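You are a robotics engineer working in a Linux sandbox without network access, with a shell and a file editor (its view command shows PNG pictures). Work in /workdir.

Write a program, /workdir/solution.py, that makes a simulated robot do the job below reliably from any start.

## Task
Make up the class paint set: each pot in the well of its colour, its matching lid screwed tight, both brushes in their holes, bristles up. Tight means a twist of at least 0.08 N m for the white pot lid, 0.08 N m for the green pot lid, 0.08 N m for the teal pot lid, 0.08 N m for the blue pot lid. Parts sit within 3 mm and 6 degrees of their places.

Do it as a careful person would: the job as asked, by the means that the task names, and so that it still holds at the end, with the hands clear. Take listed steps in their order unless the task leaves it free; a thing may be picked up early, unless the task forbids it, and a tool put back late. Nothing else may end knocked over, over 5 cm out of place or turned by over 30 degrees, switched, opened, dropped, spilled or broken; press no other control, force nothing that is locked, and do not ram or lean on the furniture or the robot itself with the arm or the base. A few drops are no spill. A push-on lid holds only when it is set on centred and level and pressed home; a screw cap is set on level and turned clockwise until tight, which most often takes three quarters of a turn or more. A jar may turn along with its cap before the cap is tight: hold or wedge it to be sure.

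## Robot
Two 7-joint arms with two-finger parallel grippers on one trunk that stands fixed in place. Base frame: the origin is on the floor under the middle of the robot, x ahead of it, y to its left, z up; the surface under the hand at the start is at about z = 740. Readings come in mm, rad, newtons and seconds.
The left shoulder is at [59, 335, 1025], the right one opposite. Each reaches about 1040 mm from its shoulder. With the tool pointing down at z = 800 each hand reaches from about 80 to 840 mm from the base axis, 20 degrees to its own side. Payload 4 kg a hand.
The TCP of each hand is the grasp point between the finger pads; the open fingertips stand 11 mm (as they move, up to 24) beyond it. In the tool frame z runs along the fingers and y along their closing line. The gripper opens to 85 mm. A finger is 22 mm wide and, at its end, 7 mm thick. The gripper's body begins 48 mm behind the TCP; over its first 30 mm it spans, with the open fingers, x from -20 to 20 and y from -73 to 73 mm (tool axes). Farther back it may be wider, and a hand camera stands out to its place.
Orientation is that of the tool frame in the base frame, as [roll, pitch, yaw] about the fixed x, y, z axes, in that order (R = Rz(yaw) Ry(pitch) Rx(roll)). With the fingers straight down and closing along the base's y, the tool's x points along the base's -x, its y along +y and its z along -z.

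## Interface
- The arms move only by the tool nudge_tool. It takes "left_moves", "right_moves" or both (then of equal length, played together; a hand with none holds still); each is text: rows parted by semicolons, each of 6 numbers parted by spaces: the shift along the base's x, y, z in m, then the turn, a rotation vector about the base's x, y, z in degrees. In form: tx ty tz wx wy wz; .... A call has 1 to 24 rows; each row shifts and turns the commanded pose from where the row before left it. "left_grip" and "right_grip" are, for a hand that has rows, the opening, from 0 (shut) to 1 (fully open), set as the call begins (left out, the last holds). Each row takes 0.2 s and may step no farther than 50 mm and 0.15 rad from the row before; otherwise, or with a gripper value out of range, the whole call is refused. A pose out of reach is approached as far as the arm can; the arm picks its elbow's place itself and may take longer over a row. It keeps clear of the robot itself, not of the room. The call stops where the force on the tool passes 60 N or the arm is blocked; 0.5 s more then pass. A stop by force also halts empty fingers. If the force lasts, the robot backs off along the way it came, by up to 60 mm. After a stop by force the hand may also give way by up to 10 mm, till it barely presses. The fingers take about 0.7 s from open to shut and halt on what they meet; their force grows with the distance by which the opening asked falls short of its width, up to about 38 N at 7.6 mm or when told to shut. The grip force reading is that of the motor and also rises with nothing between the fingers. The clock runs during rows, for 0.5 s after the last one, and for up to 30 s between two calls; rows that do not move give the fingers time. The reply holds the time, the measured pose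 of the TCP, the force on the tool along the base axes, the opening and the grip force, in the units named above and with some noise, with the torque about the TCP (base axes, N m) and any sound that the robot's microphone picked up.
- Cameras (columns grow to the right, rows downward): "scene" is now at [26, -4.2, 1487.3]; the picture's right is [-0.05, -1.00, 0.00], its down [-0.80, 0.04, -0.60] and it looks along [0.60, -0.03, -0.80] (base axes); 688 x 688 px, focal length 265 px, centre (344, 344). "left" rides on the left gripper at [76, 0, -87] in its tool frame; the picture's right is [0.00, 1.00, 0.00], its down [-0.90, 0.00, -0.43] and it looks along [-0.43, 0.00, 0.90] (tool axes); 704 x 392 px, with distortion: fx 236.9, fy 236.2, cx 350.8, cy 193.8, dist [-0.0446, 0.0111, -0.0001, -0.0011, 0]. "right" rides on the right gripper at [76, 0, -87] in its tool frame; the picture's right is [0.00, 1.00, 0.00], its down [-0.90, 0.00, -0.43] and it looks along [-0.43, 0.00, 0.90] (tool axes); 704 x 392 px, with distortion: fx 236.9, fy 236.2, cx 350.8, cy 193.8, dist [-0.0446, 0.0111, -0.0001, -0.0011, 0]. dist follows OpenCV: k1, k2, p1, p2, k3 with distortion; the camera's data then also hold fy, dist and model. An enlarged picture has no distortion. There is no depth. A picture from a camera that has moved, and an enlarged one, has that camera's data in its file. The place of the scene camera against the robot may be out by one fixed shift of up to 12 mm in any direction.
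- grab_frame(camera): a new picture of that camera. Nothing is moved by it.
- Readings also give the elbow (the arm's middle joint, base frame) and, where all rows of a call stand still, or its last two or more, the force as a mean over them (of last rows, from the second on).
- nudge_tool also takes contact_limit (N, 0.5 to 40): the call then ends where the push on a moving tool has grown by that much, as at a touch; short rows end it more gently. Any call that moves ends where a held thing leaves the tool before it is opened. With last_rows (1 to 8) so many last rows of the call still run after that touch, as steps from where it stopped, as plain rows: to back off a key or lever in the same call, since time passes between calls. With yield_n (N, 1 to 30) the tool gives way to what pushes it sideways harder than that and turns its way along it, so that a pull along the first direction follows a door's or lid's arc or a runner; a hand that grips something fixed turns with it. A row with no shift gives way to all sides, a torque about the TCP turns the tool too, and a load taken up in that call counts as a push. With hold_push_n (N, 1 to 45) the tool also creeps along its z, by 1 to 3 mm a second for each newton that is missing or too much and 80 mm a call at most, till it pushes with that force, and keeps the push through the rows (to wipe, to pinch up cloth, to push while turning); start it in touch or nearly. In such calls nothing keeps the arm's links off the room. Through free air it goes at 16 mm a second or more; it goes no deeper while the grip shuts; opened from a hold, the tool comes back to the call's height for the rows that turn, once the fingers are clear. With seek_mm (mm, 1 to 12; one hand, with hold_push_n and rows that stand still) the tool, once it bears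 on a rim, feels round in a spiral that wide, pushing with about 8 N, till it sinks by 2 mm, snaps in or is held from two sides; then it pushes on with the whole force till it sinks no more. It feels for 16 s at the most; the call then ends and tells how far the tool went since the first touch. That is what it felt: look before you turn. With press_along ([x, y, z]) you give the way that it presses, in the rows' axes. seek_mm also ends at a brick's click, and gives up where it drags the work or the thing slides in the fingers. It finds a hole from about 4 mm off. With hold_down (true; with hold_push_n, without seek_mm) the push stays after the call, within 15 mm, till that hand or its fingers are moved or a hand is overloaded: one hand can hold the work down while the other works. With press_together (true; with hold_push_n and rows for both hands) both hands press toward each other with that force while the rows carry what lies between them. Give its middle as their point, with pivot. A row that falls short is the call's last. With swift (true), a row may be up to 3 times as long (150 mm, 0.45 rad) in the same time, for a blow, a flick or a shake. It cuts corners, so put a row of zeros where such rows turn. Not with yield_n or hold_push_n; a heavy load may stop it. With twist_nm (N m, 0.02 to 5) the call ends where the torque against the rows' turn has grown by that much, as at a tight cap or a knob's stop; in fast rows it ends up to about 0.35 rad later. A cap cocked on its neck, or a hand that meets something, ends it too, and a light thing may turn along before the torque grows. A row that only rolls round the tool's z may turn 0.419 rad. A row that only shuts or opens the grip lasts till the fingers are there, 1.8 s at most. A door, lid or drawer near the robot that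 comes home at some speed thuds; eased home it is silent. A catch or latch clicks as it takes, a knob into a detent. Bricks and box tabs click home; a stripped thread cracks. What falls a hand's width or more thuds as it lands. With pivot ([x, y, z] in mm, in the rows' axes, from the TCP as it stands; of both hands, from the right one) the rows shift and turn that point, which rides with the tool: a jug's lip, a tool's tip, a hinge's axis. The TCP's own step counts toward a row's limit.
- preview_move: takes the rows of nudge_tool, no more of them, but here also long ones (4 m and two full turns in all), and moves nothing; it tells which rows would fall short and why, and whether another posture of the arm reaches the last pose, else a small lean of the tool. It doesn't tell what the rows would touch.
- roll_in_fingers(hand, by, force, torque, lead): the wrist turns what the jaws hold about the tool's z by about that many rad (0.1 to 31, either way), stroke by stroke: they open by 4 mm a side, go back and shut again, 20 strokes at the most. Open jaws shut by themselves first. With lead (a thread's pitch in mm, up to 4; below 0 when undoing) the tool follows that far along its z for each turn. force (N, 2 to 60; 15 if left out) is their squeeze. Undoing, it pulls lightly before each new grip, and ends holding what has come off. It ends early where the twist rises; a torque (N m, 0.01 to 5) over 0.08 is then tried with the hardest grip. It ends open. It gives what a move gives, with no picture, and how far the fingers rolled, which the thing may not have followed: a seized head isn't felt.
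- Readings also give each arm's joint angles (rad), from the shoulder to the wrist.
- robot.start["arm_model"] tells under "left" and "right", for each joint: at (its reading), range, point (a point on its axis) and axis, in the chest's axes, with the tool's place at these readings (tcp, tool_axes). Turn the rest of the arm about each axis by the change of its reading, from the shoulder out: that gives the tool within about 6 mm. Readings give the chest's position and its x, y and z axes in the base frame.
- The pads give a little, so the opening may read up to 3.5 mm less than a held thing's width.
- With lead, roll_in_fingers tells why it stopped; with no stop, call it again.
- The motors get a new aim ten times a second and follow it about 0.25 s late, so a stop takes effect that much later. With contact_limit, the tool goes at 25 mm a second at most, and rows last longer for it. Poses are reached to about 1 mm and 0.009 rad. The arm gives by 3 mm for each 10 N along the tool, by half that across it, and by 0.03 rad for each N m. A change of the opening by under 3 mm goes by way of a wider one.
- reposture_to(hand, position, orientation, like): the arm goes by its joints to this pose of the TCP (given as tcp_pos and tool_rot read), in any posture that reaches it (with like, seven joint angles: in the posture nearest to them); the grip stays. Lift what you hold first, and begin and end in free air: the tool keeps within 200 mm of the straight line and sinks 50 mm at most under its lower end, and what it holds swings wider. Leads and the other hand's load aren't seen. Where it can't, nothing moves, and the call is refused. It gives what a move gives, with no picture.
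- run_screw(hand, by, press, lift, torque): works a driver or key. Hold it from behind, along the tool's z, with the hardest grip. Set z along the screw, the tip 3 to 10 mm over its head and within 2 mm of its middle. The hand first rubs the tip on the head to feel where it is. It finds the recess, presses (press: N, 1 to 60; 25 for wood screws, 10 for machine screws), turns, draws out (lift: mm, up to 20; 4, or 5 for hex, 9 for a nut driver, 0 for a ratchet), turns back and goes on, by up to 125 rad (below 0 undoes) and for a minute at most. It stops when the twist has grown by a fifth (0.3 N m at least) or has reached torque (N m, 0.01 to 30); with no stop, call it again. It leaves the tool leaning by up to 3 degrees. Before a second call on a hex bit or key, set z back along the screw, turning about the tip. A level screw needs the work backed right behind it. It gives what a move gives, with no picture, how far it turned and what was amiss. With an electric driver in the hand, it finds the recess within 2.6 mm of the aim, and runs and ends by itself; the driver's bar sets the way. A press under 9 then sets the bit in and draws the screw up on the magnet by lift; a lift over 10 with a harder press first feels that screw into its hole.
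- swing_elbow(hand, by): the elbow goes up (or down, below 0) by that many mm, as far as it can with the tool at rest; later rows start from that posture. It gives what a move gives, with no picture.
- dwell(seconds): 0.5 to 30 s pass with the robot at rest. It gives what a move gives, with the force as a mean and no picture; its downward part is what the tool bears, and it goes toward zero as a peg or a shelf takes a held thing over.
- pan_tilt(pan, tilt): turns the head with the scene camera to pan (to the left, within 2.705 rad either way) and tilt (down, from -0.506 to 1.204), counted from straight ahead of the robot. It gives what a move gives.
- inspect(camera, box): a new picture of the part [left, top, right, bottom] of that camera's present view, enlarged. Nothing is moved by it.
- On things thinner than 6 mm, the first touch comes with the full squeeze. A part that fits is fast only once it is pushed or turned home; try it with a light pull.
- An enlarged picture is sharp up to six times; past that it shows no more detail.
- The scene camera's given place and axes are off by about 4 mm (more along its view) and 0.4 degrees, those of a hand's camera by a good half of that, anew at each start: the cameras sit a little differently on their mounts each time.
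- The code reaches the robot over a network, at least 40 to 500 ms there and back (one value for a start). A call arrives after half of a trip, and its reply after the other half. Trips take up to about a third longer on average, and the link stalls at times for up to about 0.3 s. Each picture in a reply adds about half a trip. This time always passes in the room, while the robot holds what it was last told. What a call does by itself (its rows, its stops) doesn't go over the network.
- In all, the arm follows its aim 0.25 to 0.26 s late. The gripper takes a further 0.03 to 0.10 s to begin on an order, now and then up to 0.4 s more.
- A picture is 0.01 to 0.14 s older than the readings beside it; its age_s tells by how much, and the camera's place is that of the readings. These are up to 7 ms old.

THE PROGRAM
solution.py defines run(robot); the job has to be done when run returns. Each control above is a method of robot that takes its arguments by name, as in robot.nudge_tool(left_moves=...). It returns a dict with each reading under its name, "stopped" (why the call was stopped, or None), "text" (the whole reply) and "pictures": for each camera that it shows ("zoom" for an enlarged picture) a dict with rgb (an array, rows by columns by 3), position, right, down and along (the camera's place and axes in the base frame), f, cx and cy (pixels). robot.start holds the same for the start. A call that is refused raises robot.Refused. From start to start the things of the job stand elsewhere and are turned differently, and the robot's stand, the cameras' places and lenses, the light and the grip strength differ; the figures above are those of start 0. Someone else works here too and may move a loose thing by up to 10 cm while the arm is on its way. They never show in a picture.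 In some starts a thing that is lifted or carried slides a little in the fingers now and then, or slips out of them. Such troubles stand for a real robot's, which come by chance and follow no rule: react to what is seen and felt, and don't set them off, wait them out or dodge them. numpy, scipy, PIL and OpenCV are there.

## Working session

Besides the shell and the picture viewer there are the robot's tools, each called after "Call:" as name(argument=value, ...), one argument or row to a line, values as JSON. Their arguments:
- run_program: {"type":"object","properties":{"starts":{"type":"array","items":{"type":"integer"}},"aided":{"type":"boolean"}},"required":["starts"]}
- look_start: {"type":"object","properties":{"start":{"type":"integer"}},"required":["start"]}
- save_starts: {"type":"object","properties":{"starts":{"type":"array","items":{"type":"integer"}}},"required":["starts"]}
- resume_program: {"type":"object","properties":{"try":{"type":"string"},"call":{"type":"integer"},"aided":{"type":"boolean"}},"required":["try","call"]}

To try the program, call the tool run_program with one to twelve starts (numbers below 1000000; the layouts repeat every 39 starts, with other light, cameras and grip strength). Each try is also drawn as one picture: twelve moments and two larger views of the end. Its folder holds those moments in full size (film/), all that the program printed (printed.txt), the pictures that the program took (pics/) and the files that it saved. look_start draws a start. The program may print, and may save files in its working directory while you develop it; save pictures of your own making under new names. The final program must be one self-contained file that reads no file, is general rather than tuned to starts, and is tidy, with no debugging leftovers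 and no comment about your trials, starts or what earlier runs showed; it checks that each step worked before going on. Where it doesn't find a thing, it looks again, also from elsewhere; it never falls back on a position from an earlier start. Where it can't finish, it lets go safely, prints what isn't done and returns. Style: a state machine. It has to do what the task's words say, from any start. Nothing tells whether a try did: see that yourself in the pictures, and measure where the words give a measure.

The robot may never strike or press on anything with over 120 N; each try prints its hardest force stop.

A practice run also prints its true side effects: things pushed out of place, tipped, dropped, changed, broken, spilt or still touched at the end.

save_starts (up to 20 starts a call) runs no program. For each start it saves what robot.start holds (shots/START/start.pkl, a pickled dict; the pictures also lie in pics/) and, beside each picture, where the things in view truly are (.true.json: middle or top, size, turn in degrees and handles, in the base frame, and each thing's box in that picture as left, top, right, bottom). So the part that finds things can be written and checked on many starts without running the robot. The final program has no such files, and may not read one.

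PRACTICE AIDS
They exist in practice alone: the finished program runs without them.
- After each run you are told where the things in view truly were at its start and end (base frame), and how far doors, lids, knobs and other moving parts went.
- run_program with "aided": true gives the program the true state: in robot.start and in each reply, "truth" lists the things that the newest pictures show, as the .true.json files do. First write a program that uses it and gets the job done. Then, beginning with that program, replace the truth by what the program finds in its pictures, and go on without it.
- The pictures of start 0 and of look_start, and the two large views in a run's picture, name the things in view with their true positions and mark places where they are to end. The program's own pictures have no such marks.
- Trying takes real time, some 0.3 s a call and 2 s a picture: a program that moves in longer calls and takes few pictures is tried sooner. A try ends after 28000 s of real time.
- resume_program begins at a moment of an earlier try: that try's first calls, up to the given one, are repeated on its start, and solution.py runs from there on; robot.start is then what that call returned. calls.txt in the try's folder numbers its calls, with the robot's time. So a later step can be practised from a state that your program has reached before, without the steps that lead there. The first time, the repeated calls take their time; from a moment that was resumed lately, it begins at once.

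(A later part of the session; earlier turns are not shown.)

View /workdir/v/a.png

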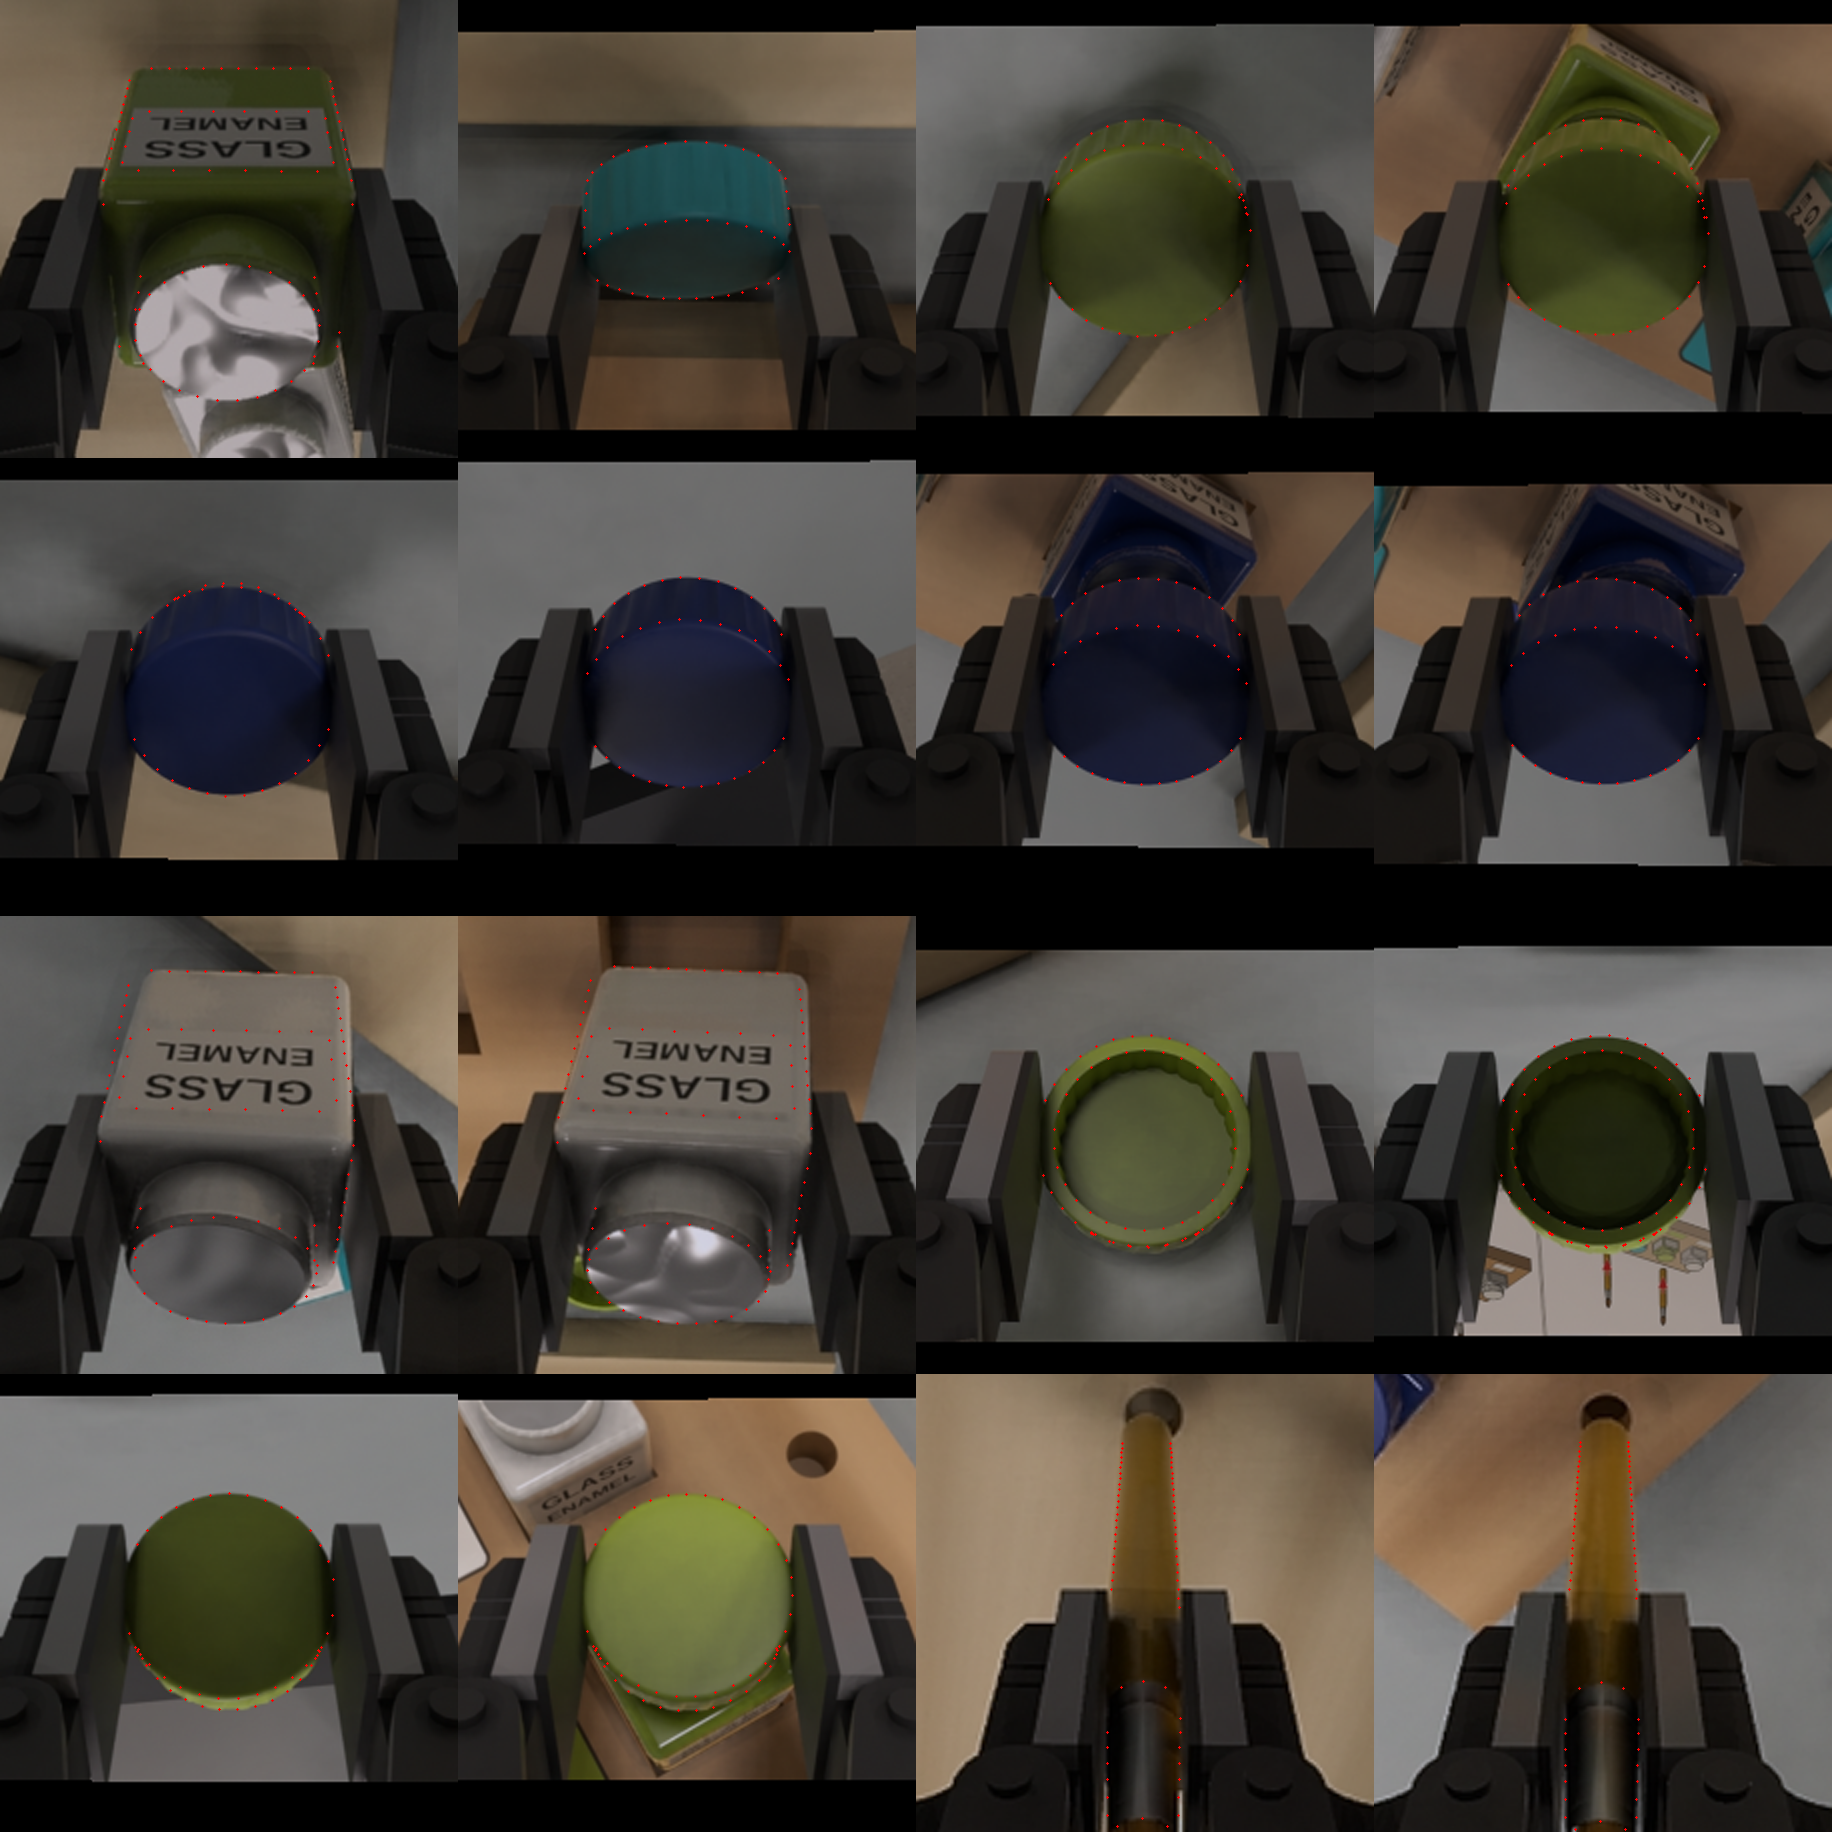

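```bash
cd /workdir && ls && wc -l src/* && cat src/a_geometry.py src/b_shapes.py
```

```text
build.sh
dev
lg.sh
pics
runs
shots
solution.py
src
start0
tab.py
v
  156 src/a_geometry.py
  155 src/b_shapes.py
  249 src/c_views.py
  189 src/d_finding.py
  159 src/e_arm.py
  124 src/f_world.py
  159 src/g_planner.py
  326 src/h_job.py
 1517 total
"""Makes up the class paint set: pots into their wells, lids screwed on, brushes in their holes.

The head camera finds the things and the hand cameras measure them, both by fitting edge models.
A planner picks grips that clear the neighbours and turn fallen parts upright. A state machine
does one transfer at a time and looks at the table again after each. Lengths are in mm.
"""
import itertools
from collections import Counter, namedtuple

import cv2
import numpy as np
from scipy import ndimage
from scipy.spatial.transform import Rotation

# ---------------------------------------------------------------------------------- geometry

X, Y, UP = np.eye(3)
DOWN = np.diag([-1.0, 1.0, -1.0])


def norm(v):
    return np.linalg.norm(v, axis=-1)


def unit(v):
    return v / (norm(v)[..., None] + 1e-12)


def dot(a, b):
    return np.sum(a * b, axis=-1)


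def level(v):
    return v * np.array([1.0, 1.0, 0.0])


def angle_between(a, b):
    return np.arccos(np.clip(dot(unit(a), unit(b)), -1, 1))


def turn(vector):
    return Rotation.from_rotvec(vector).as_matrix()


def turn_between(start, end):
    """The rotation vector, in base axes, that takes one pose's axes to another's."""
    return Rotation.from_matrix(end[:3, :3] @ start[:3, :3].T).as_rotvec()


def swing(a, b):
    """The least rotation that takes direction a to direction b."""
    return turn(unit(np.cross(a, b)) * angle_between(a, b)[..., None])


def axes(x, z):
    """The rotation with this z axis whose x axis is nearest to x."""
    z = unit(z)
    x = unit(x - z * dot(x, z)[..., None])
    return np.stack([x, np.cross(z, x), np.broadcast_to(z, x.shape)], axis=-1)


def frame(position=(0, 0, 0), rotation=np.eye(3)):
    pose = np.eye(4)
    pose[:3, :3], pose[:3, 3] = rotation, position
    return pose


def inverse(pose):
    return np.linalg.inv(pose)


def shifted(pose, shift):
    return frame(shift) @ pose


def twisted(pose, twist):
    """The pose shifted by twist[:3] and turned about its origin by twist[3:]."""
    return frame(pose[:3, 3] + twist[:3], turn(twist[3:]) @ pose[:3, :3])


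def twist_between(start, end):
    return np.r_[end[:3, 3] - start[:3, 3], turn_between(start, end)]


def backed_off(pose, distance):
    return pose @ frame(-distance * UP)


def outward(pose, points):
    return points @ pose[:3, :3].T + pose[:3, 3]


def inward(pose, points):
    return (points - pose[:3, 3]) @ pose[:3, :3]


def grid(*ranges):
    return np.stack(np.meshgrid(*ranges, indexing='ij'), -1).reshape(-1, len(ranges)).astype(float)


def compass(count):
    """Evenly spread level directions."""
    angles = np.arange(count) * 2 * np.pi / count
    return np.stack([np.cos(angles), np.sin(angles), 0 * angles], -1)


class Solid:
    """A box, or a cylinder about its own z axis."""

    def __init__(self, pose, half, is_round=False):
        self.pose, self.half, self.is_round = pose, np.array(half, float), is_round

    @classmethod
    def box(cls, low, high):
        low, high = np.minimum(low, high), np.maximum(low, high)
        return cls(frame((low + high) / 2), (high - low) / 2)

    @classmethod
    def rod(cls, radius, low, high):
        return cls(frame(UP * (low + high) / 2), (radius, radius, (high - low) / 2), True)

    def at(self, pose):
        return Solid(pose @ self.pose, self.half, self.is_round)

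    def distance(self, points):
        """Signed distance from the surface."""
        local = inward(self.pose, points)
        over = np.abs(local) - self.half
        if self.is_round:
            over = np.stack([norm(local[..., :2]) - self.half[0], over[..., 2]], -1)
        return norm(np.maximum(over, 0)) + np.minimum(over.max(-1), 0)

    def hides(self, eye, points, grow=0.0):
        """Whether the solid lies between the eye and each point."""
        start, half = inward(self.pose, points), self.half + grow
        way = inward(self.pose, eye) - start + 1e-9
        a, b = (-half - start) / way, (half - start) / way
        enter, leave = np.minimum(a, b), np.maximum(a, b)
        if self.is_round:
            speed = dot(way[..., :2], way[..., :2])
            middle = -dot(start[..., :2], way[..., :2]) / speed
            square = middle ** 2 - (dot(start[..., :2], start[..., :2]) - half[0] ** 2) / speed
            chord = np.sign(square) * np.sqrt(np.abs(square))
            enter[..., :2], leave[..., :2] = (middle - chord)[..., None], (middle + chord)[..., None]
        return np.maximum(enter.max(-1), 0) < np.minimum(leave.min(-1), 1)

    def skin(self, step):
        """Points all over the surface, about a step apart."""
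        ticks = [np.linspace(-h, h, int(np.ceil(2 * h / step)) + 1) for h in self.half]
        points = grid(*ticks)
        points = points[(np.abs(points) > self.half - 1e-6).any(-1)]
        if self.is_round:
            points[:, :2] = unit(points[:, :2]) * np.abs(points[:, :2]).max(-1, keepdims=True)
        return outward(self.pose, points)


# ------------------------------------------------------------------------- the things' shapes

TABLE_Z = 740.0
COLOURS = ('white', 'green', 'teal', 'blue')
WELLS = grid([-99, -33, 33, 99], [-12], [14])
PATCHES = WELLS - 37 * Y
HOLES = grid([-66, 66], [44], [14])
WELL_DEPTH, HOLE_DEPTH = 16.0, 16.0
LID_OVERLAP, THREAD_TRAVEL, THREAD_LEAD = 5.0, 4.5, 3.0
SHOULDER, NECK_RADIUS = 15.0, 13.25
LABEL_LOW, LABEL_HIGH, LABEL_HALF = -7.4, 10.9, 15.3


def edge_samples(points, tangents, side_a, side_b, sharp):
    """Rows of point, tangent, the normals of the two faces that meet there, and sharpness.

    A sharp edge shows where either face is seen, a smooth one only where it is the outline.
    """
    columns = np.broadcast_arrays(points, tangents, side_a, side_b)
    return np.hstack([*columns, np.full((len(columns[0]), 1), float(sharp))])


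def line_edge(a, b, side_a, side_b, step=3.0, sharp=True):
    count = max(int(norm(b - a) / step), 1)
    along = (np.arange(count)[:, None] + 0.5) / count
    return edge_samples(a + (b - a) * along, unit(b - a), side_a, side_b, sharp)


def ring_edge(centre, radius, side_a=None, side_b=None, step=3.0):
    """A circle between two faces; one that is left out is the round wall."""
    out = compass(int(2 * np.pi * radius / step))
    return edge_samples(centre + out * radius, np.cross(UP, out), out if side_a is None else side_a,
                        out if side_b is None else side_b, True)


def wall_edges(*profile):
    """The outline of a round wall, given as pairs of height and radius."""
    out = compass(96)
    return np.vstack([line_edge(out[i] * r0 + UP * z0, out[i] * r1 + UP * z1, out[i - 2], out[i + 2],
                                sharp=False)
                      for (z0, r0), (z1, r1) in zip(profile, profile[1:]) for i in range(0, 96, 4)])


def rectangle_edges(centre, half_a, half_b, step):
    face = unit(np.cross(half_a, half_b))
    corners = [centre + a * half_a + b * half_b for a, b in ((1, 1), (-1, 1), (-1, -1), (1, -1))]
    return np.vstack([line_edge(corners[i - 1], corners[i], face, face, step) for i in range(4)])


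def rounded_box_edges(box, radius):
    rows, core = [], box.half - radius
    for k, sign_a, sign_b in itertools.product(range(3), (-1, 1), (-1, 1)):
        along, a, b = np.eye(3)[k], np.eye(3)[k - 1] * sign_a, np.eye(3)[k - 2] * sign_b
        normals = [a * np.cos(t) + b * np.sin(t) for t in np.linspace(0, np.pi / 2, 5)]
        for i in (1, 3):
            middle = box.pose[:3, 3] + (a + b) * core + normals[i] * radius
            rows.append(line_edge(middle - along * core, middle + along * core,
                                  normals[i - 1], normals[i + 1], sharp=False))
    return np.vstack(rows)


def wall_spots(count, radius, heights, across=(0,)):
    """Rows of point and normal on so many sides of a wall."""
    return np.array([np.r_[out * radius + np.cross(UP, out) * a + UP * z, out]
                     for out in compass(count) for z in heights for a in across])


def face_spots(height, radii):
    """Rows of point and normal on the top or the bottom."""
    return np.array([np.r_[out * radius + UP * height, UP * np.sign(height)]
                     for out in compass(8) for radius in radii])


class Shape:
    """Solids for hiding and touching, edges to fit, and spots that bear paint or print."""

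    def __init__(self, name, solids, edges, paint=(), ink=(), step=4.0):
        self.name, self.solids, self.edges = name, solids, np.vstack(edges)
        self.spots = np.vstack([np.zeros((0, 6)), *paint, *ink])
        self.is_ink = np.arange(len(self.spots)) >= sum(map(len, paint))
        self.skin = np.vstack([solid.skin(step) for solid in solids])
        self.radius = norm(self.skin).max()


def pot_shape():
    body = Solid.box((-18, -18, -26), (18, 18, SHOULDER))
    edges = [rounded_box_edges(body, 2.5), wall_edges((SHOULDER, NECK_RADIUS), (26, NECK_RADIUS)),
             ring_edge(26 * UP, NECK_RADIUS - 0.3, UP)]
    edges += [rectangle_edges(out * 18 + UP * (LABEL_LOW + LABEL_HIGH) / 2,
                              np.cross(UP, out) * LABEL_HALF, UP * (LABEL_HIGH - LABEL_LOW) / 2, 4.5)
              for out in compass(4)]
    paint = [wall_spots(4, 18, (-22, -18, -14), (-12, -6, 0, 6, 12)), face_spots(-26, (6, 13)),
             wall_spots(12, NECK_RADIUS, [21])]
    ink = [wall_spots(4, 18, (-3, 1, 5), (-10, -5, 0, 5, 10))]
    return Shape('pot', [body, Solid.rod(NECK_RADIUS, SHOULDER, 26)], edges, paint, ink)


def lid_shape():
    edges = [wall_edges((-6, 17), (6, 17)), ring_edge(6.4 * UP, 16.85, UP), ring_edge(-6.5 * UP, 17, -UP),
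             ring_edge(-6.5 * UP, 14.45, -UP, -UP)]
    paint = [wall_spots(16, 17, [0]), face_spots(6.5, (5, 10, 14)), face_spots(-6.5, (5, 10, 15.5))]
    return Shape('lid', [Solid.rod(17, -6.5, 6.5)], edges, paint)


def brush_shape():
    edges = [wall_edges((-75, 5.7), (21, 5.7), (29, 5.1), (53.5, 4), (58, 4.2), (65, 3.4), (75, 0.5)),
             ring_edge(29 * UP, 5.1), ring_edge(53.5 * UP, 4.0)]
    paint = [wall_spots(6, 5.7, range(-70, 26, 5))]
    return Shape('brush', [Solid.rod(5.7, -75, 29), Solid.rod(4, 29, 75)], edges, paint)


def slab_shape(name, half, marks=()):
    top = rectangle_edges(half[2] * UP, half[0] * X, half[1] * Y, 6.0)
    return Shape(name, [Solid(frame(), half)], [top, *marks], step=6.0)


POT, LID, BRUSH = pot_shape(), lid_shape(), brush_shape()
HOLDER = slab_shape('holder', (140, 65, 14),
                    [rectangle_edges(well, 18.5 * X, 18.5 * Y, 4.0) for well in WELLS]
                    + [ring_edge(hole, 6.5, UP, UP, 2.0) for hole in HOLES])
POT_BOARD = slab_shape('pot board', (100, 110, 6))
LID_BOARD = slab_shape('lid board', (100, 110, 9))


class Thing:
    def __init__(self, shape, pose, colour='wood'):
        self.shape, self.pose, self.colour, self.evidence = shape, pose, colour, None

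    def __str__(self):
        return f'{self.colour} {self.shape.name}'

    @property
    def centre(self):
        return self.pose[:3, 3]

    @property
    def axis(self):
        return self.pose[:3, 2]

    @property
    def solids(self):
        return [solid.at(self.pose) for solid in self.shape.solids]

    @property
    def skin(self):
        return outward(self.pose, self.shape.skin)

    def at(self, pose):
        return Thing(self.shape, pose, self.colour)


def solids_of(things):
    return [solid for thing in things for solid in thing.solids]
```

```bash
cd /workdir && cat src/c_views.py src/d_finding.py
```

```text
# ------------------------------------------------------------------ pictures and edge fitting

EDGE_HALF_STRENGTH = 0.03
CHANCE = 0.25
FREE = np.array([10, 10, 10, 0.5, 0.5, 0.5])
SLIDING = np.array([10, 10, 1e-3, 1e-5, 1e-5, 0.3])
RESTING = np.array([10, 10, 1e-3, 0.5, 0.5, 0.5])


class Camera:
    """A camera with what has been learnt of it: its colour cast and its error on the mount."""

    def __init__(self, robot, name):
        self.robot, self.name = robot, name
        self.error, self.table_colour = np.zeros(6), np.ones(3, np.float32)
        self.slack = np.repeat([8.0, 0.007] if name == 'scene' else [2.5, 0.004], 3)
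        near_table = grid(range(350, 450, 10), range(-500, 500, 10), [TABLE_Z])
        self.wide = View.of(self, robot.start['pictures'][name])
        self.table_colour = np.median(self.wide.colours(near_table[self.wide.covers(near_table)]), axis=0)

    def zoom(self, mount, point, radius):
        """An enlarged view of the ball round a point, with the camera at this pose."""
        size, lens = np.array(self.wide.rgb.shape[1::-1]), self.wide.lens
        way = inward(mount, point)
        half = size / 2 * np.clip(2 * lens[0, 0] * radius / norm(way) / size[1], 1 / 6, 1)
        middle = np.clip((lens @ way)[:2] / way[2], half, size - half)
        box = [round(edge) for edge in (*(middle - half), *(middle + half))]
        return View.of(self, self.robot.inspect(camera=self.name, box=box)['pictures']['zoom'])


def camera_pose(picture):
    return frame(picture['position'], axes(np.array(picture['right']), np.array(picture['along'])))


def sample(image, pixels):
    pixels = np.asarray(pixels, np.float32)
    if not pixels.size:
        return np.zeros(pixels.shape[:-1] + image.shape[2:], image.dtype)
    rows = pixels.reshape(len(pixels), -1, 2)
    return cv2.remap(image, rows, None, cv2.INTER_LINEAR).reshape(pixels.shape[:-1] + image.shape[2:])


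def has_colour(rgb, colour):
    """Tells colours apart by their hue against the table's, which is (1, 1, 1)."""
    red, green, blue = np.moveaxis(np.log(rgb + 0.03), -1, 0)
    u, v = red - green, blue - green
    if colour == 'teal':
        return (u < -0.2) & (np.abs(v) < -0.5 * u)
    if colour == 'blue':
        return (v > 0.18) & (u > -0.9 * v)
    if colour == 'green':
        return (v < -0.2) & (u > 0.7 * v) & (u < np.where(v < -0.5, 0.06, -0.04))
    if colour == 'yellow':
        return (v < -0.75) & (u > 0.1) & (u < -0.45 * v)
    return (np.abs(u) < 0.16) & (v > -0.13) & (v < 0.18) & ((u > 0.035) | (green > 0.22)) & (green > -0.7)


class View:
    """A picture, in units of the table's colour, with the place of its camera."""

    def __init__(self, camera, rgb, lens, mount, gaze=np.eye(4), blinds=()):
        self.camera, self.rgb, self.lens = camera, rgb, lens
        self.mount, self.gaze, self.blinds = mount, gaze, list(blinds)
        self._tensor, self._skins = None, {}

    @classmethod
    def of(cls, camera, picture):
        lens = np.array([[picture['f'], 0, picture['cx'] - 0.5],
                         [0, picture['f'], picture['cy'] - 0.5], [0, 0, 1]])
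        rgb = (picture['rgb'].astype(np.float32) + 1) / camera.table_colour
        return cls(camera, rgb, lens, camera_pose(picture))

    @property
    def pose(self):
        return self.mount @ twisted(np.eye(4), self.camera.error) @ self.gaze

    @property
    def eye(self):
        return self.pose[:3, 3]

    def project(self, points):
        image = inward(self.pose, points) @ self.lens.T
        return image[..., :2] / np.maximum(image[..., 2:], 1.0)

    def cast(self, pixels, height):
        """Where the rays through these pixels meet a level plane."""
        pixels = np.concatenate([pixels, np.ones_like(pixels[..., :1])], -1)
        rays = pixels @ (self.pose[:3, :3] @ inverse(self.lens)).T
        return self.eye + rays * (height - self.eye[2]) / rays[..., 2:]

    def colours(self, points):
        return sample(self.rgb, self.project(points))

    def covers(self, points):
        return self.colours(points)[..., 1] > 0

    def shows(self, points, solids):
        seen, eye = self.covers(points), self.eye
        for solid in solids:
            seen &= ~solid.hides(eye, points, -0.9)
        for solid in self.blinds:
            seen &= ~solid.hides(eye, points, 0.8)
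        return seen

    def turned(self, rotation, focal, centre, size):
        """The picture that a camera at the same place with other axes would take."""
        lens = np.array([[focal, 0, centre[0]], [0, focal, centre[1]], [0, 0, 1]])
        change = self.pose[:3, :3].T @ rotation
        warp = self.lens @ change @ inverse(lens)
        shrink = self.lens[0, 0] / focal
        rgb = cv2.GaussianBlur(self.rgb, (0, 0), 0.4 * shrink) if shrink > 1.3 else self.rgb
        rgb = cv2.warpPerspective(rgb, warp, size, flags=cv2.INTER_LINEAR | cv2.WARP_INVERSE_MAP,
                                  borderMode=cv2.BORDER_REPLICATE)
        rgb *= cv2.warpPerspective(np.ones_like(self.rgb), warp, size,
                                   flags=cv2.INTER_NEAREST | cv2.WARP_INVERSE_MAP)
        return View(self.camera, rgb, lens, self.mount, self.gaze @ frame(rotation=change), self.blinds)

    def around(self, point, radius, per_mm=2.0):
        """A cut-out that looks straight at the point."""
        way, half = point - self.eye, int(radius * per_mm)
        return self.turned(axes(self.pose[:3, 0], way), per_mm * norm(way), (half, half),
                           (2 * half + 1, 2 * half + 1))

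    @property
    def tensor(self):
        """Products of the gradients (xx, xy, yy), summed over brightness and two hues."""
        if self._tensor is None:
            red, green, blue = cv2.split(cv2.GaussianBlur(self.rgb, (0, 0), 0.8))
            light = (red + green + blue) / 3
            hues = cv2.GaussianBlur(cv2.merge([2.5 * (red - green), 2 * (blue - green)]), (0, 0), 0.7)
            layers = np.dstack([light, hues])
            gx = cv2.Sobel(layers, cv2.CV_32F, 1, 0, scale=1 / 8)
            gy = cv2.Sobel(layers, cv2.CV_32F, 0, 1, scale=1 / 8)
            inside = cv2.erode((self.rgb[..., 1] > 0).astype(np.float32), np.ones((9, 9)))
            gain = inside / (0.3 + 0.7 * cv2.blur(light, (15, 15))) ** 2
            self._tensor = cv2.merge([dot(a, b) * gain for a, b in ((gx, gx), (gx, gy), (gy, gy))])
        return self._tensor

    def surfaces(self, colour):
        """Two layers from 0 to 1: plain paint of this colour, and fine dark print."""
        if colour not in self._skins:
            rgb = cv2.GaussianBlur(self.rgb, (0, 0), 0.7)
            light = rgb.min(-1)
            closed = cv2.morphologyEx(light, cv2.MORPH_CLOSE, np.ones((5, 5)))
            ink = saturate(0.6 * cv2.GaussianBlur((closed - light) / (closed + 0.2), (0, 0), 2.5))
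            paint = cv2.blur(has_colour(cv2.blur(rgb, (3, 3)), colour).astype(np.float32), (3, 3))
            self._skins[colour] = np.dstack([paint * (1 - ink) if colour == 'white' else paint, ink])
        return self._skins[colour]


def edge_strength(tensor, nx, ny):
    """The contrast across an edge with this normal; none where the edge runs another way."""
    xx, xy, yy = np.moveaxis(tensor, -1, 0)
    across = xx * nx * nx + 2 * xy * nx * ny + yy * ny * ny
    return np.sqrt(np.maximum(across - 3 * (xx + yy - across), 0))


def saturate(strength):
    return strength ** 2 / (strength ** 2 + EDGE_HALF_STRENGTH ** 2)


def facing_edges(shape, eye):
    """Which of a shape's edge samples face an eye (or each of several), given in its frame."""
    edges = shape.edges
    a = eye @ edges[:, 6:9].T - dot(edges[:, :3], edges[:, 6:9])
    b = eye @ edges[:, 9:12].T - dot(edges[:, :3], edges[:, 9:12])
    is_mark = dot(edges[:, 6:9], edges[:, 9:12]) > 0.999
    sharp = np.maximum(a, b) > is_mark * 0.25 * norm(eye)[..., None]
    return np.where(edges[:, 12] > 0, sharp, a * b < 0)


def match_edges(thing, view, solids, reach):
    """For each edge sample in sight: its place, its normal, the way to the edge seen, its worth."""
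    eye = view.eye
    edges = thing.shape.edges[facing_edges(thing.shape, inward(thing.pose, eye))]
    points = outward(thing.pose, edges[:, :3])
    seen = view.shows(points, solids + thing.solids)
    points = points[seen]
    normals = np.cross(edges[seen, 3:6] @ thing.pose[:3, :3].T, unit(points - eye))
    length, normals = norm(normals), unit(normals)
    pixels = view.project(points)
    step = view.project(points + normals) - pixels
    tangent = unit(view.project(points + edges[seen, 3:6] @ thing.pose[:3, :3].T) - pixels)
    offsets = np.linspace(-reach, reach, 2 * int(max(10, 3 * reach)) + 1)
    tensors = sample(view.tensor, pixels[:, None] + step[:, None] * offsets[:, None])
    strength = edge_strength(tensors, -tangent[:, 1:], tangent[:, :1])
    strength = ndimage.gaussian_filter1d(strength, 0.2 / (offsets[1] - offsets[0]), mode='nearest')
    is_peak = np.zeros(strength.shape, bool)
    is_peak[:, 1:-1] = (strength[:, 1:-1] >= strength[:, :-2]) & (strength[:, 1:-1] > strength[:, 2:])
    appeal = is_peak * np.sqrt(strength) * saturate(strength) * np.exp(-1.5 * (offsets / reach) ** 2)
    best = (np.arange(len(points)), appeal.argmax(-1))
    return points, normals, offsets[best[1]], saturate(strength[best]) * is_peak[best], length


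def refine(things, views, solids=(), slack=FREE, reaches=(4, 2.5, 1.5, 1.2), cameras=()):
    """Moves the things, and these cameras on their mounts, till their edges lie on those seen."""
    stiffness = np.concatenate([slack] * len(things) + [camera.slack for camera in cameras]) ** -2.0
    moved = np.concatenate([np.zeros(6 * len(things))] + [camera.error for camera in cameras])
    for reach in reaches:
        rows, gaps, worths = [], [], []
        for (i, thing), view in itertools.product(enumerate(things), views):
            others = list(solids) + solids_of(other for other in things if other is not thing)
            points, normals, gap, worth, length = match_edges(thing, view, others, reach)
            row = np.zeros((len(points), len(things) + len(cameras), 2, 3))
            row[:, i] = np.stack([normals, np.cross(points - thing.centre, normals)], 1)
            if view.camera in cameras:
                pull = np.stack([normals, np.cross(points - view.eye, normals)], 1)
                row[:, len(things) + cameras.index(view.camera)] = -pull @ view.mount[:3, :3]
            rows.append(row.reshape(len(points), len(moved)))
            gaps.append(gap)
            worths.append(worth * length)
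        rows, gaps, worths = np.vstack(rows), np.concatenate(gaps), np.concatenate(worths)
        step = np.zeros(len(moved))
        for scale in reach * np.array([0.8, 0.4, 0.25]):
            weighted = rows.T * 4 * worths / (1 + ((gaps - rows @ step) / scale) ** 2) ** 2
            step = np.linalg.solve(weighted @ rows + np.diag(stiffness), weighted @ gaps - stiffness * moved)
        moved += step
        for thing, twist in zip(things, step.reshape(-1, 6)):
            thing.pose = twisted(thing.pose, twist)
        for camera, error in zip(cameras, moved.reshape(-1, 6)[len(things):]):
            camera.error = error.copy()


def match_spots(thing, view, solids):
    """For each spot of paint or print in sight: how well it looks the part, how squarely it is seen."""
    points = outward(thing.pose, thing.shape.spots[:, :3])
    facing = dot(thing.shape.spots[:, 3:] @ thing.pose[:3, :3].T, unit(view.eye - points))
    layers = sample(view.surfaces(thing.colour), view.project(points))
    return (np.where(thing.shape.is_ink, layers[:, 1], layers[:, 0]),
            np.maximum(facing, 0) * view.shows(points, solids + thing.solids))


Evidence = namedtuple('Evidence', 'gain edges surface')


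def evidence(thing, views, solids=()):
    """How much speaks for the thing in all, and the shares of its edges and surface that show."""
    found, total = np.zeros(2), np.zeros(2)
    for view in views:
        _, _, gap, worth, length = match_edges(thing, view, list(solids), 1.5)
        found[0] += np.sum(length * worth * np.exp(-(gap / 1.1) ** 2))
        total[0] += np.sum(length)
        if len(thing.shape.spots):
            worth, area = match_spots(thing, view, list(solids))
            found[1] += np.sum(area * worth)
            total[1] += np.sum(area)
    return Evidence(np.sum(found - CHANCE * total), *((found + 1.5) / (total + 3)))


# ----------------------------------------------------------------------------- finding things

WORK_LOW, WORK_HIGH = np.array([280, -680]), np.array([1000, 680])


def mosaic(views):
    """Joins pictures from one place into one that looks straight down at the table."""
    eye, per_mm = views[0].eye, 1.5
    centre = (WORK_HIGH - eye[:2])[::-1] * per_mm
    size = tuple(int(length * per_mm) for length in (WORK_HIGH - WORK_LOW)[::-1])
    tiles = [view.turned(axes(-Y, -UP), per_mm * (eye[2] - TABLE_Z), centre, size) for view in views]
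    for tile in tiles[1:]:
        np.copyto(tiles[0].rgb, tile.rgb, where=tiles[0].rgb == 0)
    return tiles[0]


def attitudes(tilts, step, spins=(0,)):
    """Rotations whose z axis leans by each of the tilts to all sides. All angles are degrees."""
    return np.array([Rotation.from_euler('ZYZ', (way, tilt, spin), degrees=True).as_matrix()
                     for tilt in tilts for spin in spins for way in
                     np.linspace(0, 360, int(360 * np.sin(np.radians(tilt)) / step) + 1, endpoint=False)])


ATTITUDES = {POT: attitudes([*range(0, 136, 15), 180], 15, range(0, 90, 15)),
             LID: attitudes(range(0, 181, 10), 10),
             BRUSH: attitudes([0, 80, 90, 100], 3),
             HOLDER: attitudes([0], 1, range(0, 360, 3)),
             POT_BOARD: attitudes([0], 1, range(0, 180, 3)),
             LID_BOARD: attitudes([0], 1, range(0, 180, 3))}


def template_gains(thing, view, rotations, shifts, cell):
    """A rough measure of the evidence for the thing in each rotation and at each shift."""
    shape, eye = thing.shape, view.eye
    stride = max(round(cell * view.lens[0, 0] / inward(view.pose, thing.centre)[2]), 1)
    layers = [cv2.dilate(saturate(edge_strength(view.tensor, -ty, tx)), np.ones((stride | 1,) * 2))
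              for tx, ty, _ in compass(16)[:8].astype(np.float32)]
    layers += cv2.split(view.surfaces(thing.colour)) if len(shape.spots) else []
    layers = np.stack([cv2.GaussianBlur(layer, (0, 0), 0.4 * stride)[::stride, ::stride]
                       for layer in layers]) - np.float32(CHANCE + 0.1)

    def cells(pixels):
        return np.rint(pixels / stride).astype(int) @ (1, layers.shape[2])

    moves, move_of = np.unique(cells(view.project(thing.centre + shifts) - view.project(thing.centre)),
                               return_inverse=True)
    eyes = (eye - thing.centre) @ rotations
    features = np.vstack([shape.edges[:, :6], shape.spots])
    squareness = unit(eyes) @ shape.spots[:, 3:].T
    which, index = np.nonzero(np.hstack([facing_edges(shape, eyes), squareness > 0.1]))
    for solid in shape.solids:
        seen = ~solid.hides(eyes[which], features[index, :3], -0.9)
        which, index = which[seen], index[seen]
    offsets, ways = np.einsum('nij,nkj->kni', rotations[which], features[index].reshape(-1, 2, 3))
    pixels = view.project(thing.centre + offsets)
    tx, ty = (view.project(thing.centre + offsets + ways) - pixels).T
    cosine, is_edge = ways @ unit(eye - thing.centre), index < len(shape.edges)
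    layer = np.where(is_edge, np.rint(np.arctan2(ty, tx) * 8 / np.pi).astype(int) % 8,
                     8 + np.r_[np.zeros(len(shape.edges), int), shape.is_ink][index])
    weights = np.where(is_edge, np.sqrt(np.abs(1 - cosine ** 2)), cosine).astype(np.float32)
    places, ends = cells(pixels) + layer * layers[0].size, np.searchsorted(which, range(1, len(rotations)))
    return np.array([weight @ layers.take(place[:, None] + moves, mode='clip')
                     for weight, place in zip(np.split(weights, ends), np.split(places, ends))])[:, move_of]


def best_guesses(thing, views, rotations, shifts, cell, count):
    """The likeliest poses among those given, with axes that differ."""
    gains = sum(template_gains(thing, view, rotations, shifts, cell) for view in views)
    best, guesses = gains.max(1), []
    while len(guesses) < count and np.isfinite(best).any():
        k = best.argmax()
        guesses.append(thing.at(frame(thing.centre + shifts[gains[k].argmax()], rotations[k])))
        best[angle_between(rotations[:, :, 2], rotations[k, :, 2]) < 0.45] = -np.inf
    return guesses


def find_slab(shape, view, centres, rotations=None):
    """The best fit of the holder or a board with its middle at one of these places."""
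    middle = np.r_[centres.mean(0)[:2], TABLE_Z + shape.solids[0].half[2]]
    rotations = ATTITUDES[shape] if rotations is None else rotations
    slab, = best_guesses(Thing(shape, frame(middle)), [view], rotations, level(centres - middle), 4, 1)
    refine([slab], [view], slack=SLIDING, reaches=(6, 4, 2.5, 1.5))
    return slab


def looks_flipped(lid, views, solids):
    """Whether the face taken for a lid's top is its hollow: the top is evenly lit."""
    disc, vote = np.vstack([compass(24) * radius for radius in (4, 7, 10, 12, 13.5, 15)]), 0.0
    for view in views:
        facing = lid.axis @ unit(view.eye - lid.centre)
        points = outward(lid.pose, disc + UP * 6.5 * np.sign(facing))
        points = points[view.shows(points, solids)]
        if abs(facing) > 0.25 and len(points) > len(disc) / 2:
            dark, bright = np.percentile(view.colours(points).max(-1), [20, 80])
            vote += facing * (0.2 - min(np.log(bright / dark), 0.5))
    return vote < 0


def locate(thing, views, solids, shifts):
    """The best fit of a part, in any attitude, near the place where it is thought to be."""
    views = [view.around(thing.centre, thing.shape.radius + norm(shifts).max() + 5) for view in views]
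    guesses = best_guesses(thing, views, ATTITUDES[thing.shape], shifts, 2, 6)
    slack = FREE if len(views) > 1 else RESTING
    for guess in guesses:
        if slack is RESTING:
            guess.pose = set_down(guess, views[0].eye, solids)
        refine([guess], views, solids, slack)
        if guess.shape is LID and looks_flipped(guess, views, solids):
            guess.pose = guess.pose @ frame(rotation=DOWN)
            refine([guess], views, solids, slack, (1.5, 1.2))
        guess.evidence = evidence(guess, views, solids)
    return max(guesses, key=merit)


def merit(guess):
    """Of two fits about as good, the one that stands upright is the likelier."""
    return guess.evidence.gain * (1.1 if guess.axis[2] > 0.99 else 1.0)


def set_down(thing, eye, solids):
    """Slides a thing along its line of sight to where it rests on the table, or on or in a slab."""
    ray, skin = (eye - thing.centre) / (eye - thing.centre)[2], thing.skin
    lifts = TABLE_Z - skin[:, 2].min() + np.arange(0, 30, 2)
    if thing.shape is BRUSH and thing.axis[2] > 0.9:
        return shifted(thing.pose, ray * (lifts[0] + 6))
    trials = skin + lifts[:, None, None] * ray
    depths = np.max([0 * lifts] + [-solid.distance(trials).min(-1) for solid in solids
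                                   if solid.half[0] > 50], axis=0)
    return shifted(thing.pose, ray * lifts[np.argmin(depths + 0.25 * lifts)])


def table_points(view):
    """The places on the table that the pixels of the view show."""
    rows, columns = np.indices(view.rgb.shape[:2])
    return view.cast(np.dstack([columns, rows]), TABLE_Z)


def silhouettes(view, things, margin):
    mask = np.zeros(view.rgb.shape[:2], np.uint8)
    for thing in things:
        cv2.fillConvexPoly(mask, cv2.convexHull(view.project(thing.skin).astype(np.int32)), 1)
    return cv2.dilate(mask, np.ones((2 * margin + 1,) * 2)) > 0


class Backdrop:
    """What stands behind the work, known by its long foot edges: a step with a leaning wall on it."""
    STEP, LEAN = 64.0, 0.25

    def __init__(self, view, slabs):
        places = table_points(view)
        edges = saturate(1.5 * edge_strength(view.tensor, 0, 1)) * ~silhouettes(view, slabs, 12)
        is_long = cv2.blur(cv2.dilate(edges, np.ones((7, 1))), (150, 1)) > 0.65
        is_long &= places[..., 0] > max(slab.centre[0] for slab in slabs) + 50
        front = np.where(is_long, places[..., 0] - 1, WORK_HIGH[0]).min(0)[::-1]
        front = np.minimum(front, np.percentile(front, 30) + 20)
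        front = np.minimum(ndimage.grey_opening(front, 240), ndimage.minimum_filter1d(front, 130) + 2)
        self.y, self.x = places[0, ::-1, 1], front

    def depth(self, points):
        return points[..., 0] - np.interp(points[..., 1], self.y, self.x)

    def distance(self, points):
        height, depth = points[..., 2] - TABLE_Z, self.depth(points)
        return np.minimum(np.maximum(-depth, height - self.STEP), self.LEAN * height - depth)


def colour_spots(view, shape, colour, is_open):
    """The pixels round which a colour is gathered, leaving out areas too large for a part."""
    mask = (view.surfaces(colour)[..., 0] > 0.3) & is_open
    mask = cv2.morphologyEx(mask.astype(np.uint8), cv2.MORPH_OPEN, np.ones((5, 5)))
    _, blobs, stats, _ = cv2.connectedComponentsWithStats(mask)
    mask[stats[blobs, cv2.CC_STAT_AREA] > 12000] = 0
    size = min(shape.radius, 45)
    density, spots = cv2.GaussianBlur(mask.astype(np.float32), (0, 0), 0.7 * size), []
    while len(spots) < 6 and density.max() * size ** 2 > 45:
        spots.append(np.array(cv2.minMaxLoc(density)[3]))
        cv2.circle(density, spots[-1], int(2 * size), 0, -1)
    return spots


def sightings(view, shape, colour, is_open, solids):
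    """Fits of a part at each place of its colour in a view from above."""
    reach = {POT: 22, LID: 14, BRUSH: 50}[shape]
    shifts = grid(range(-reach, reach + 1, 2), range(-reach, reach + 1, 2), [0])
    heights = (TABLE_Z + 12, TABLE_Z + 81) if shape is BRUSH else (TABLE_Z + 0.7 * shape.radius,)
    return [locate(Thing(shape, frame(view.cast(spot, height)), colour), [view], solids, shifts)
            for spot in colour_spots(view, shape, colour, is_open) for height in heights]
```

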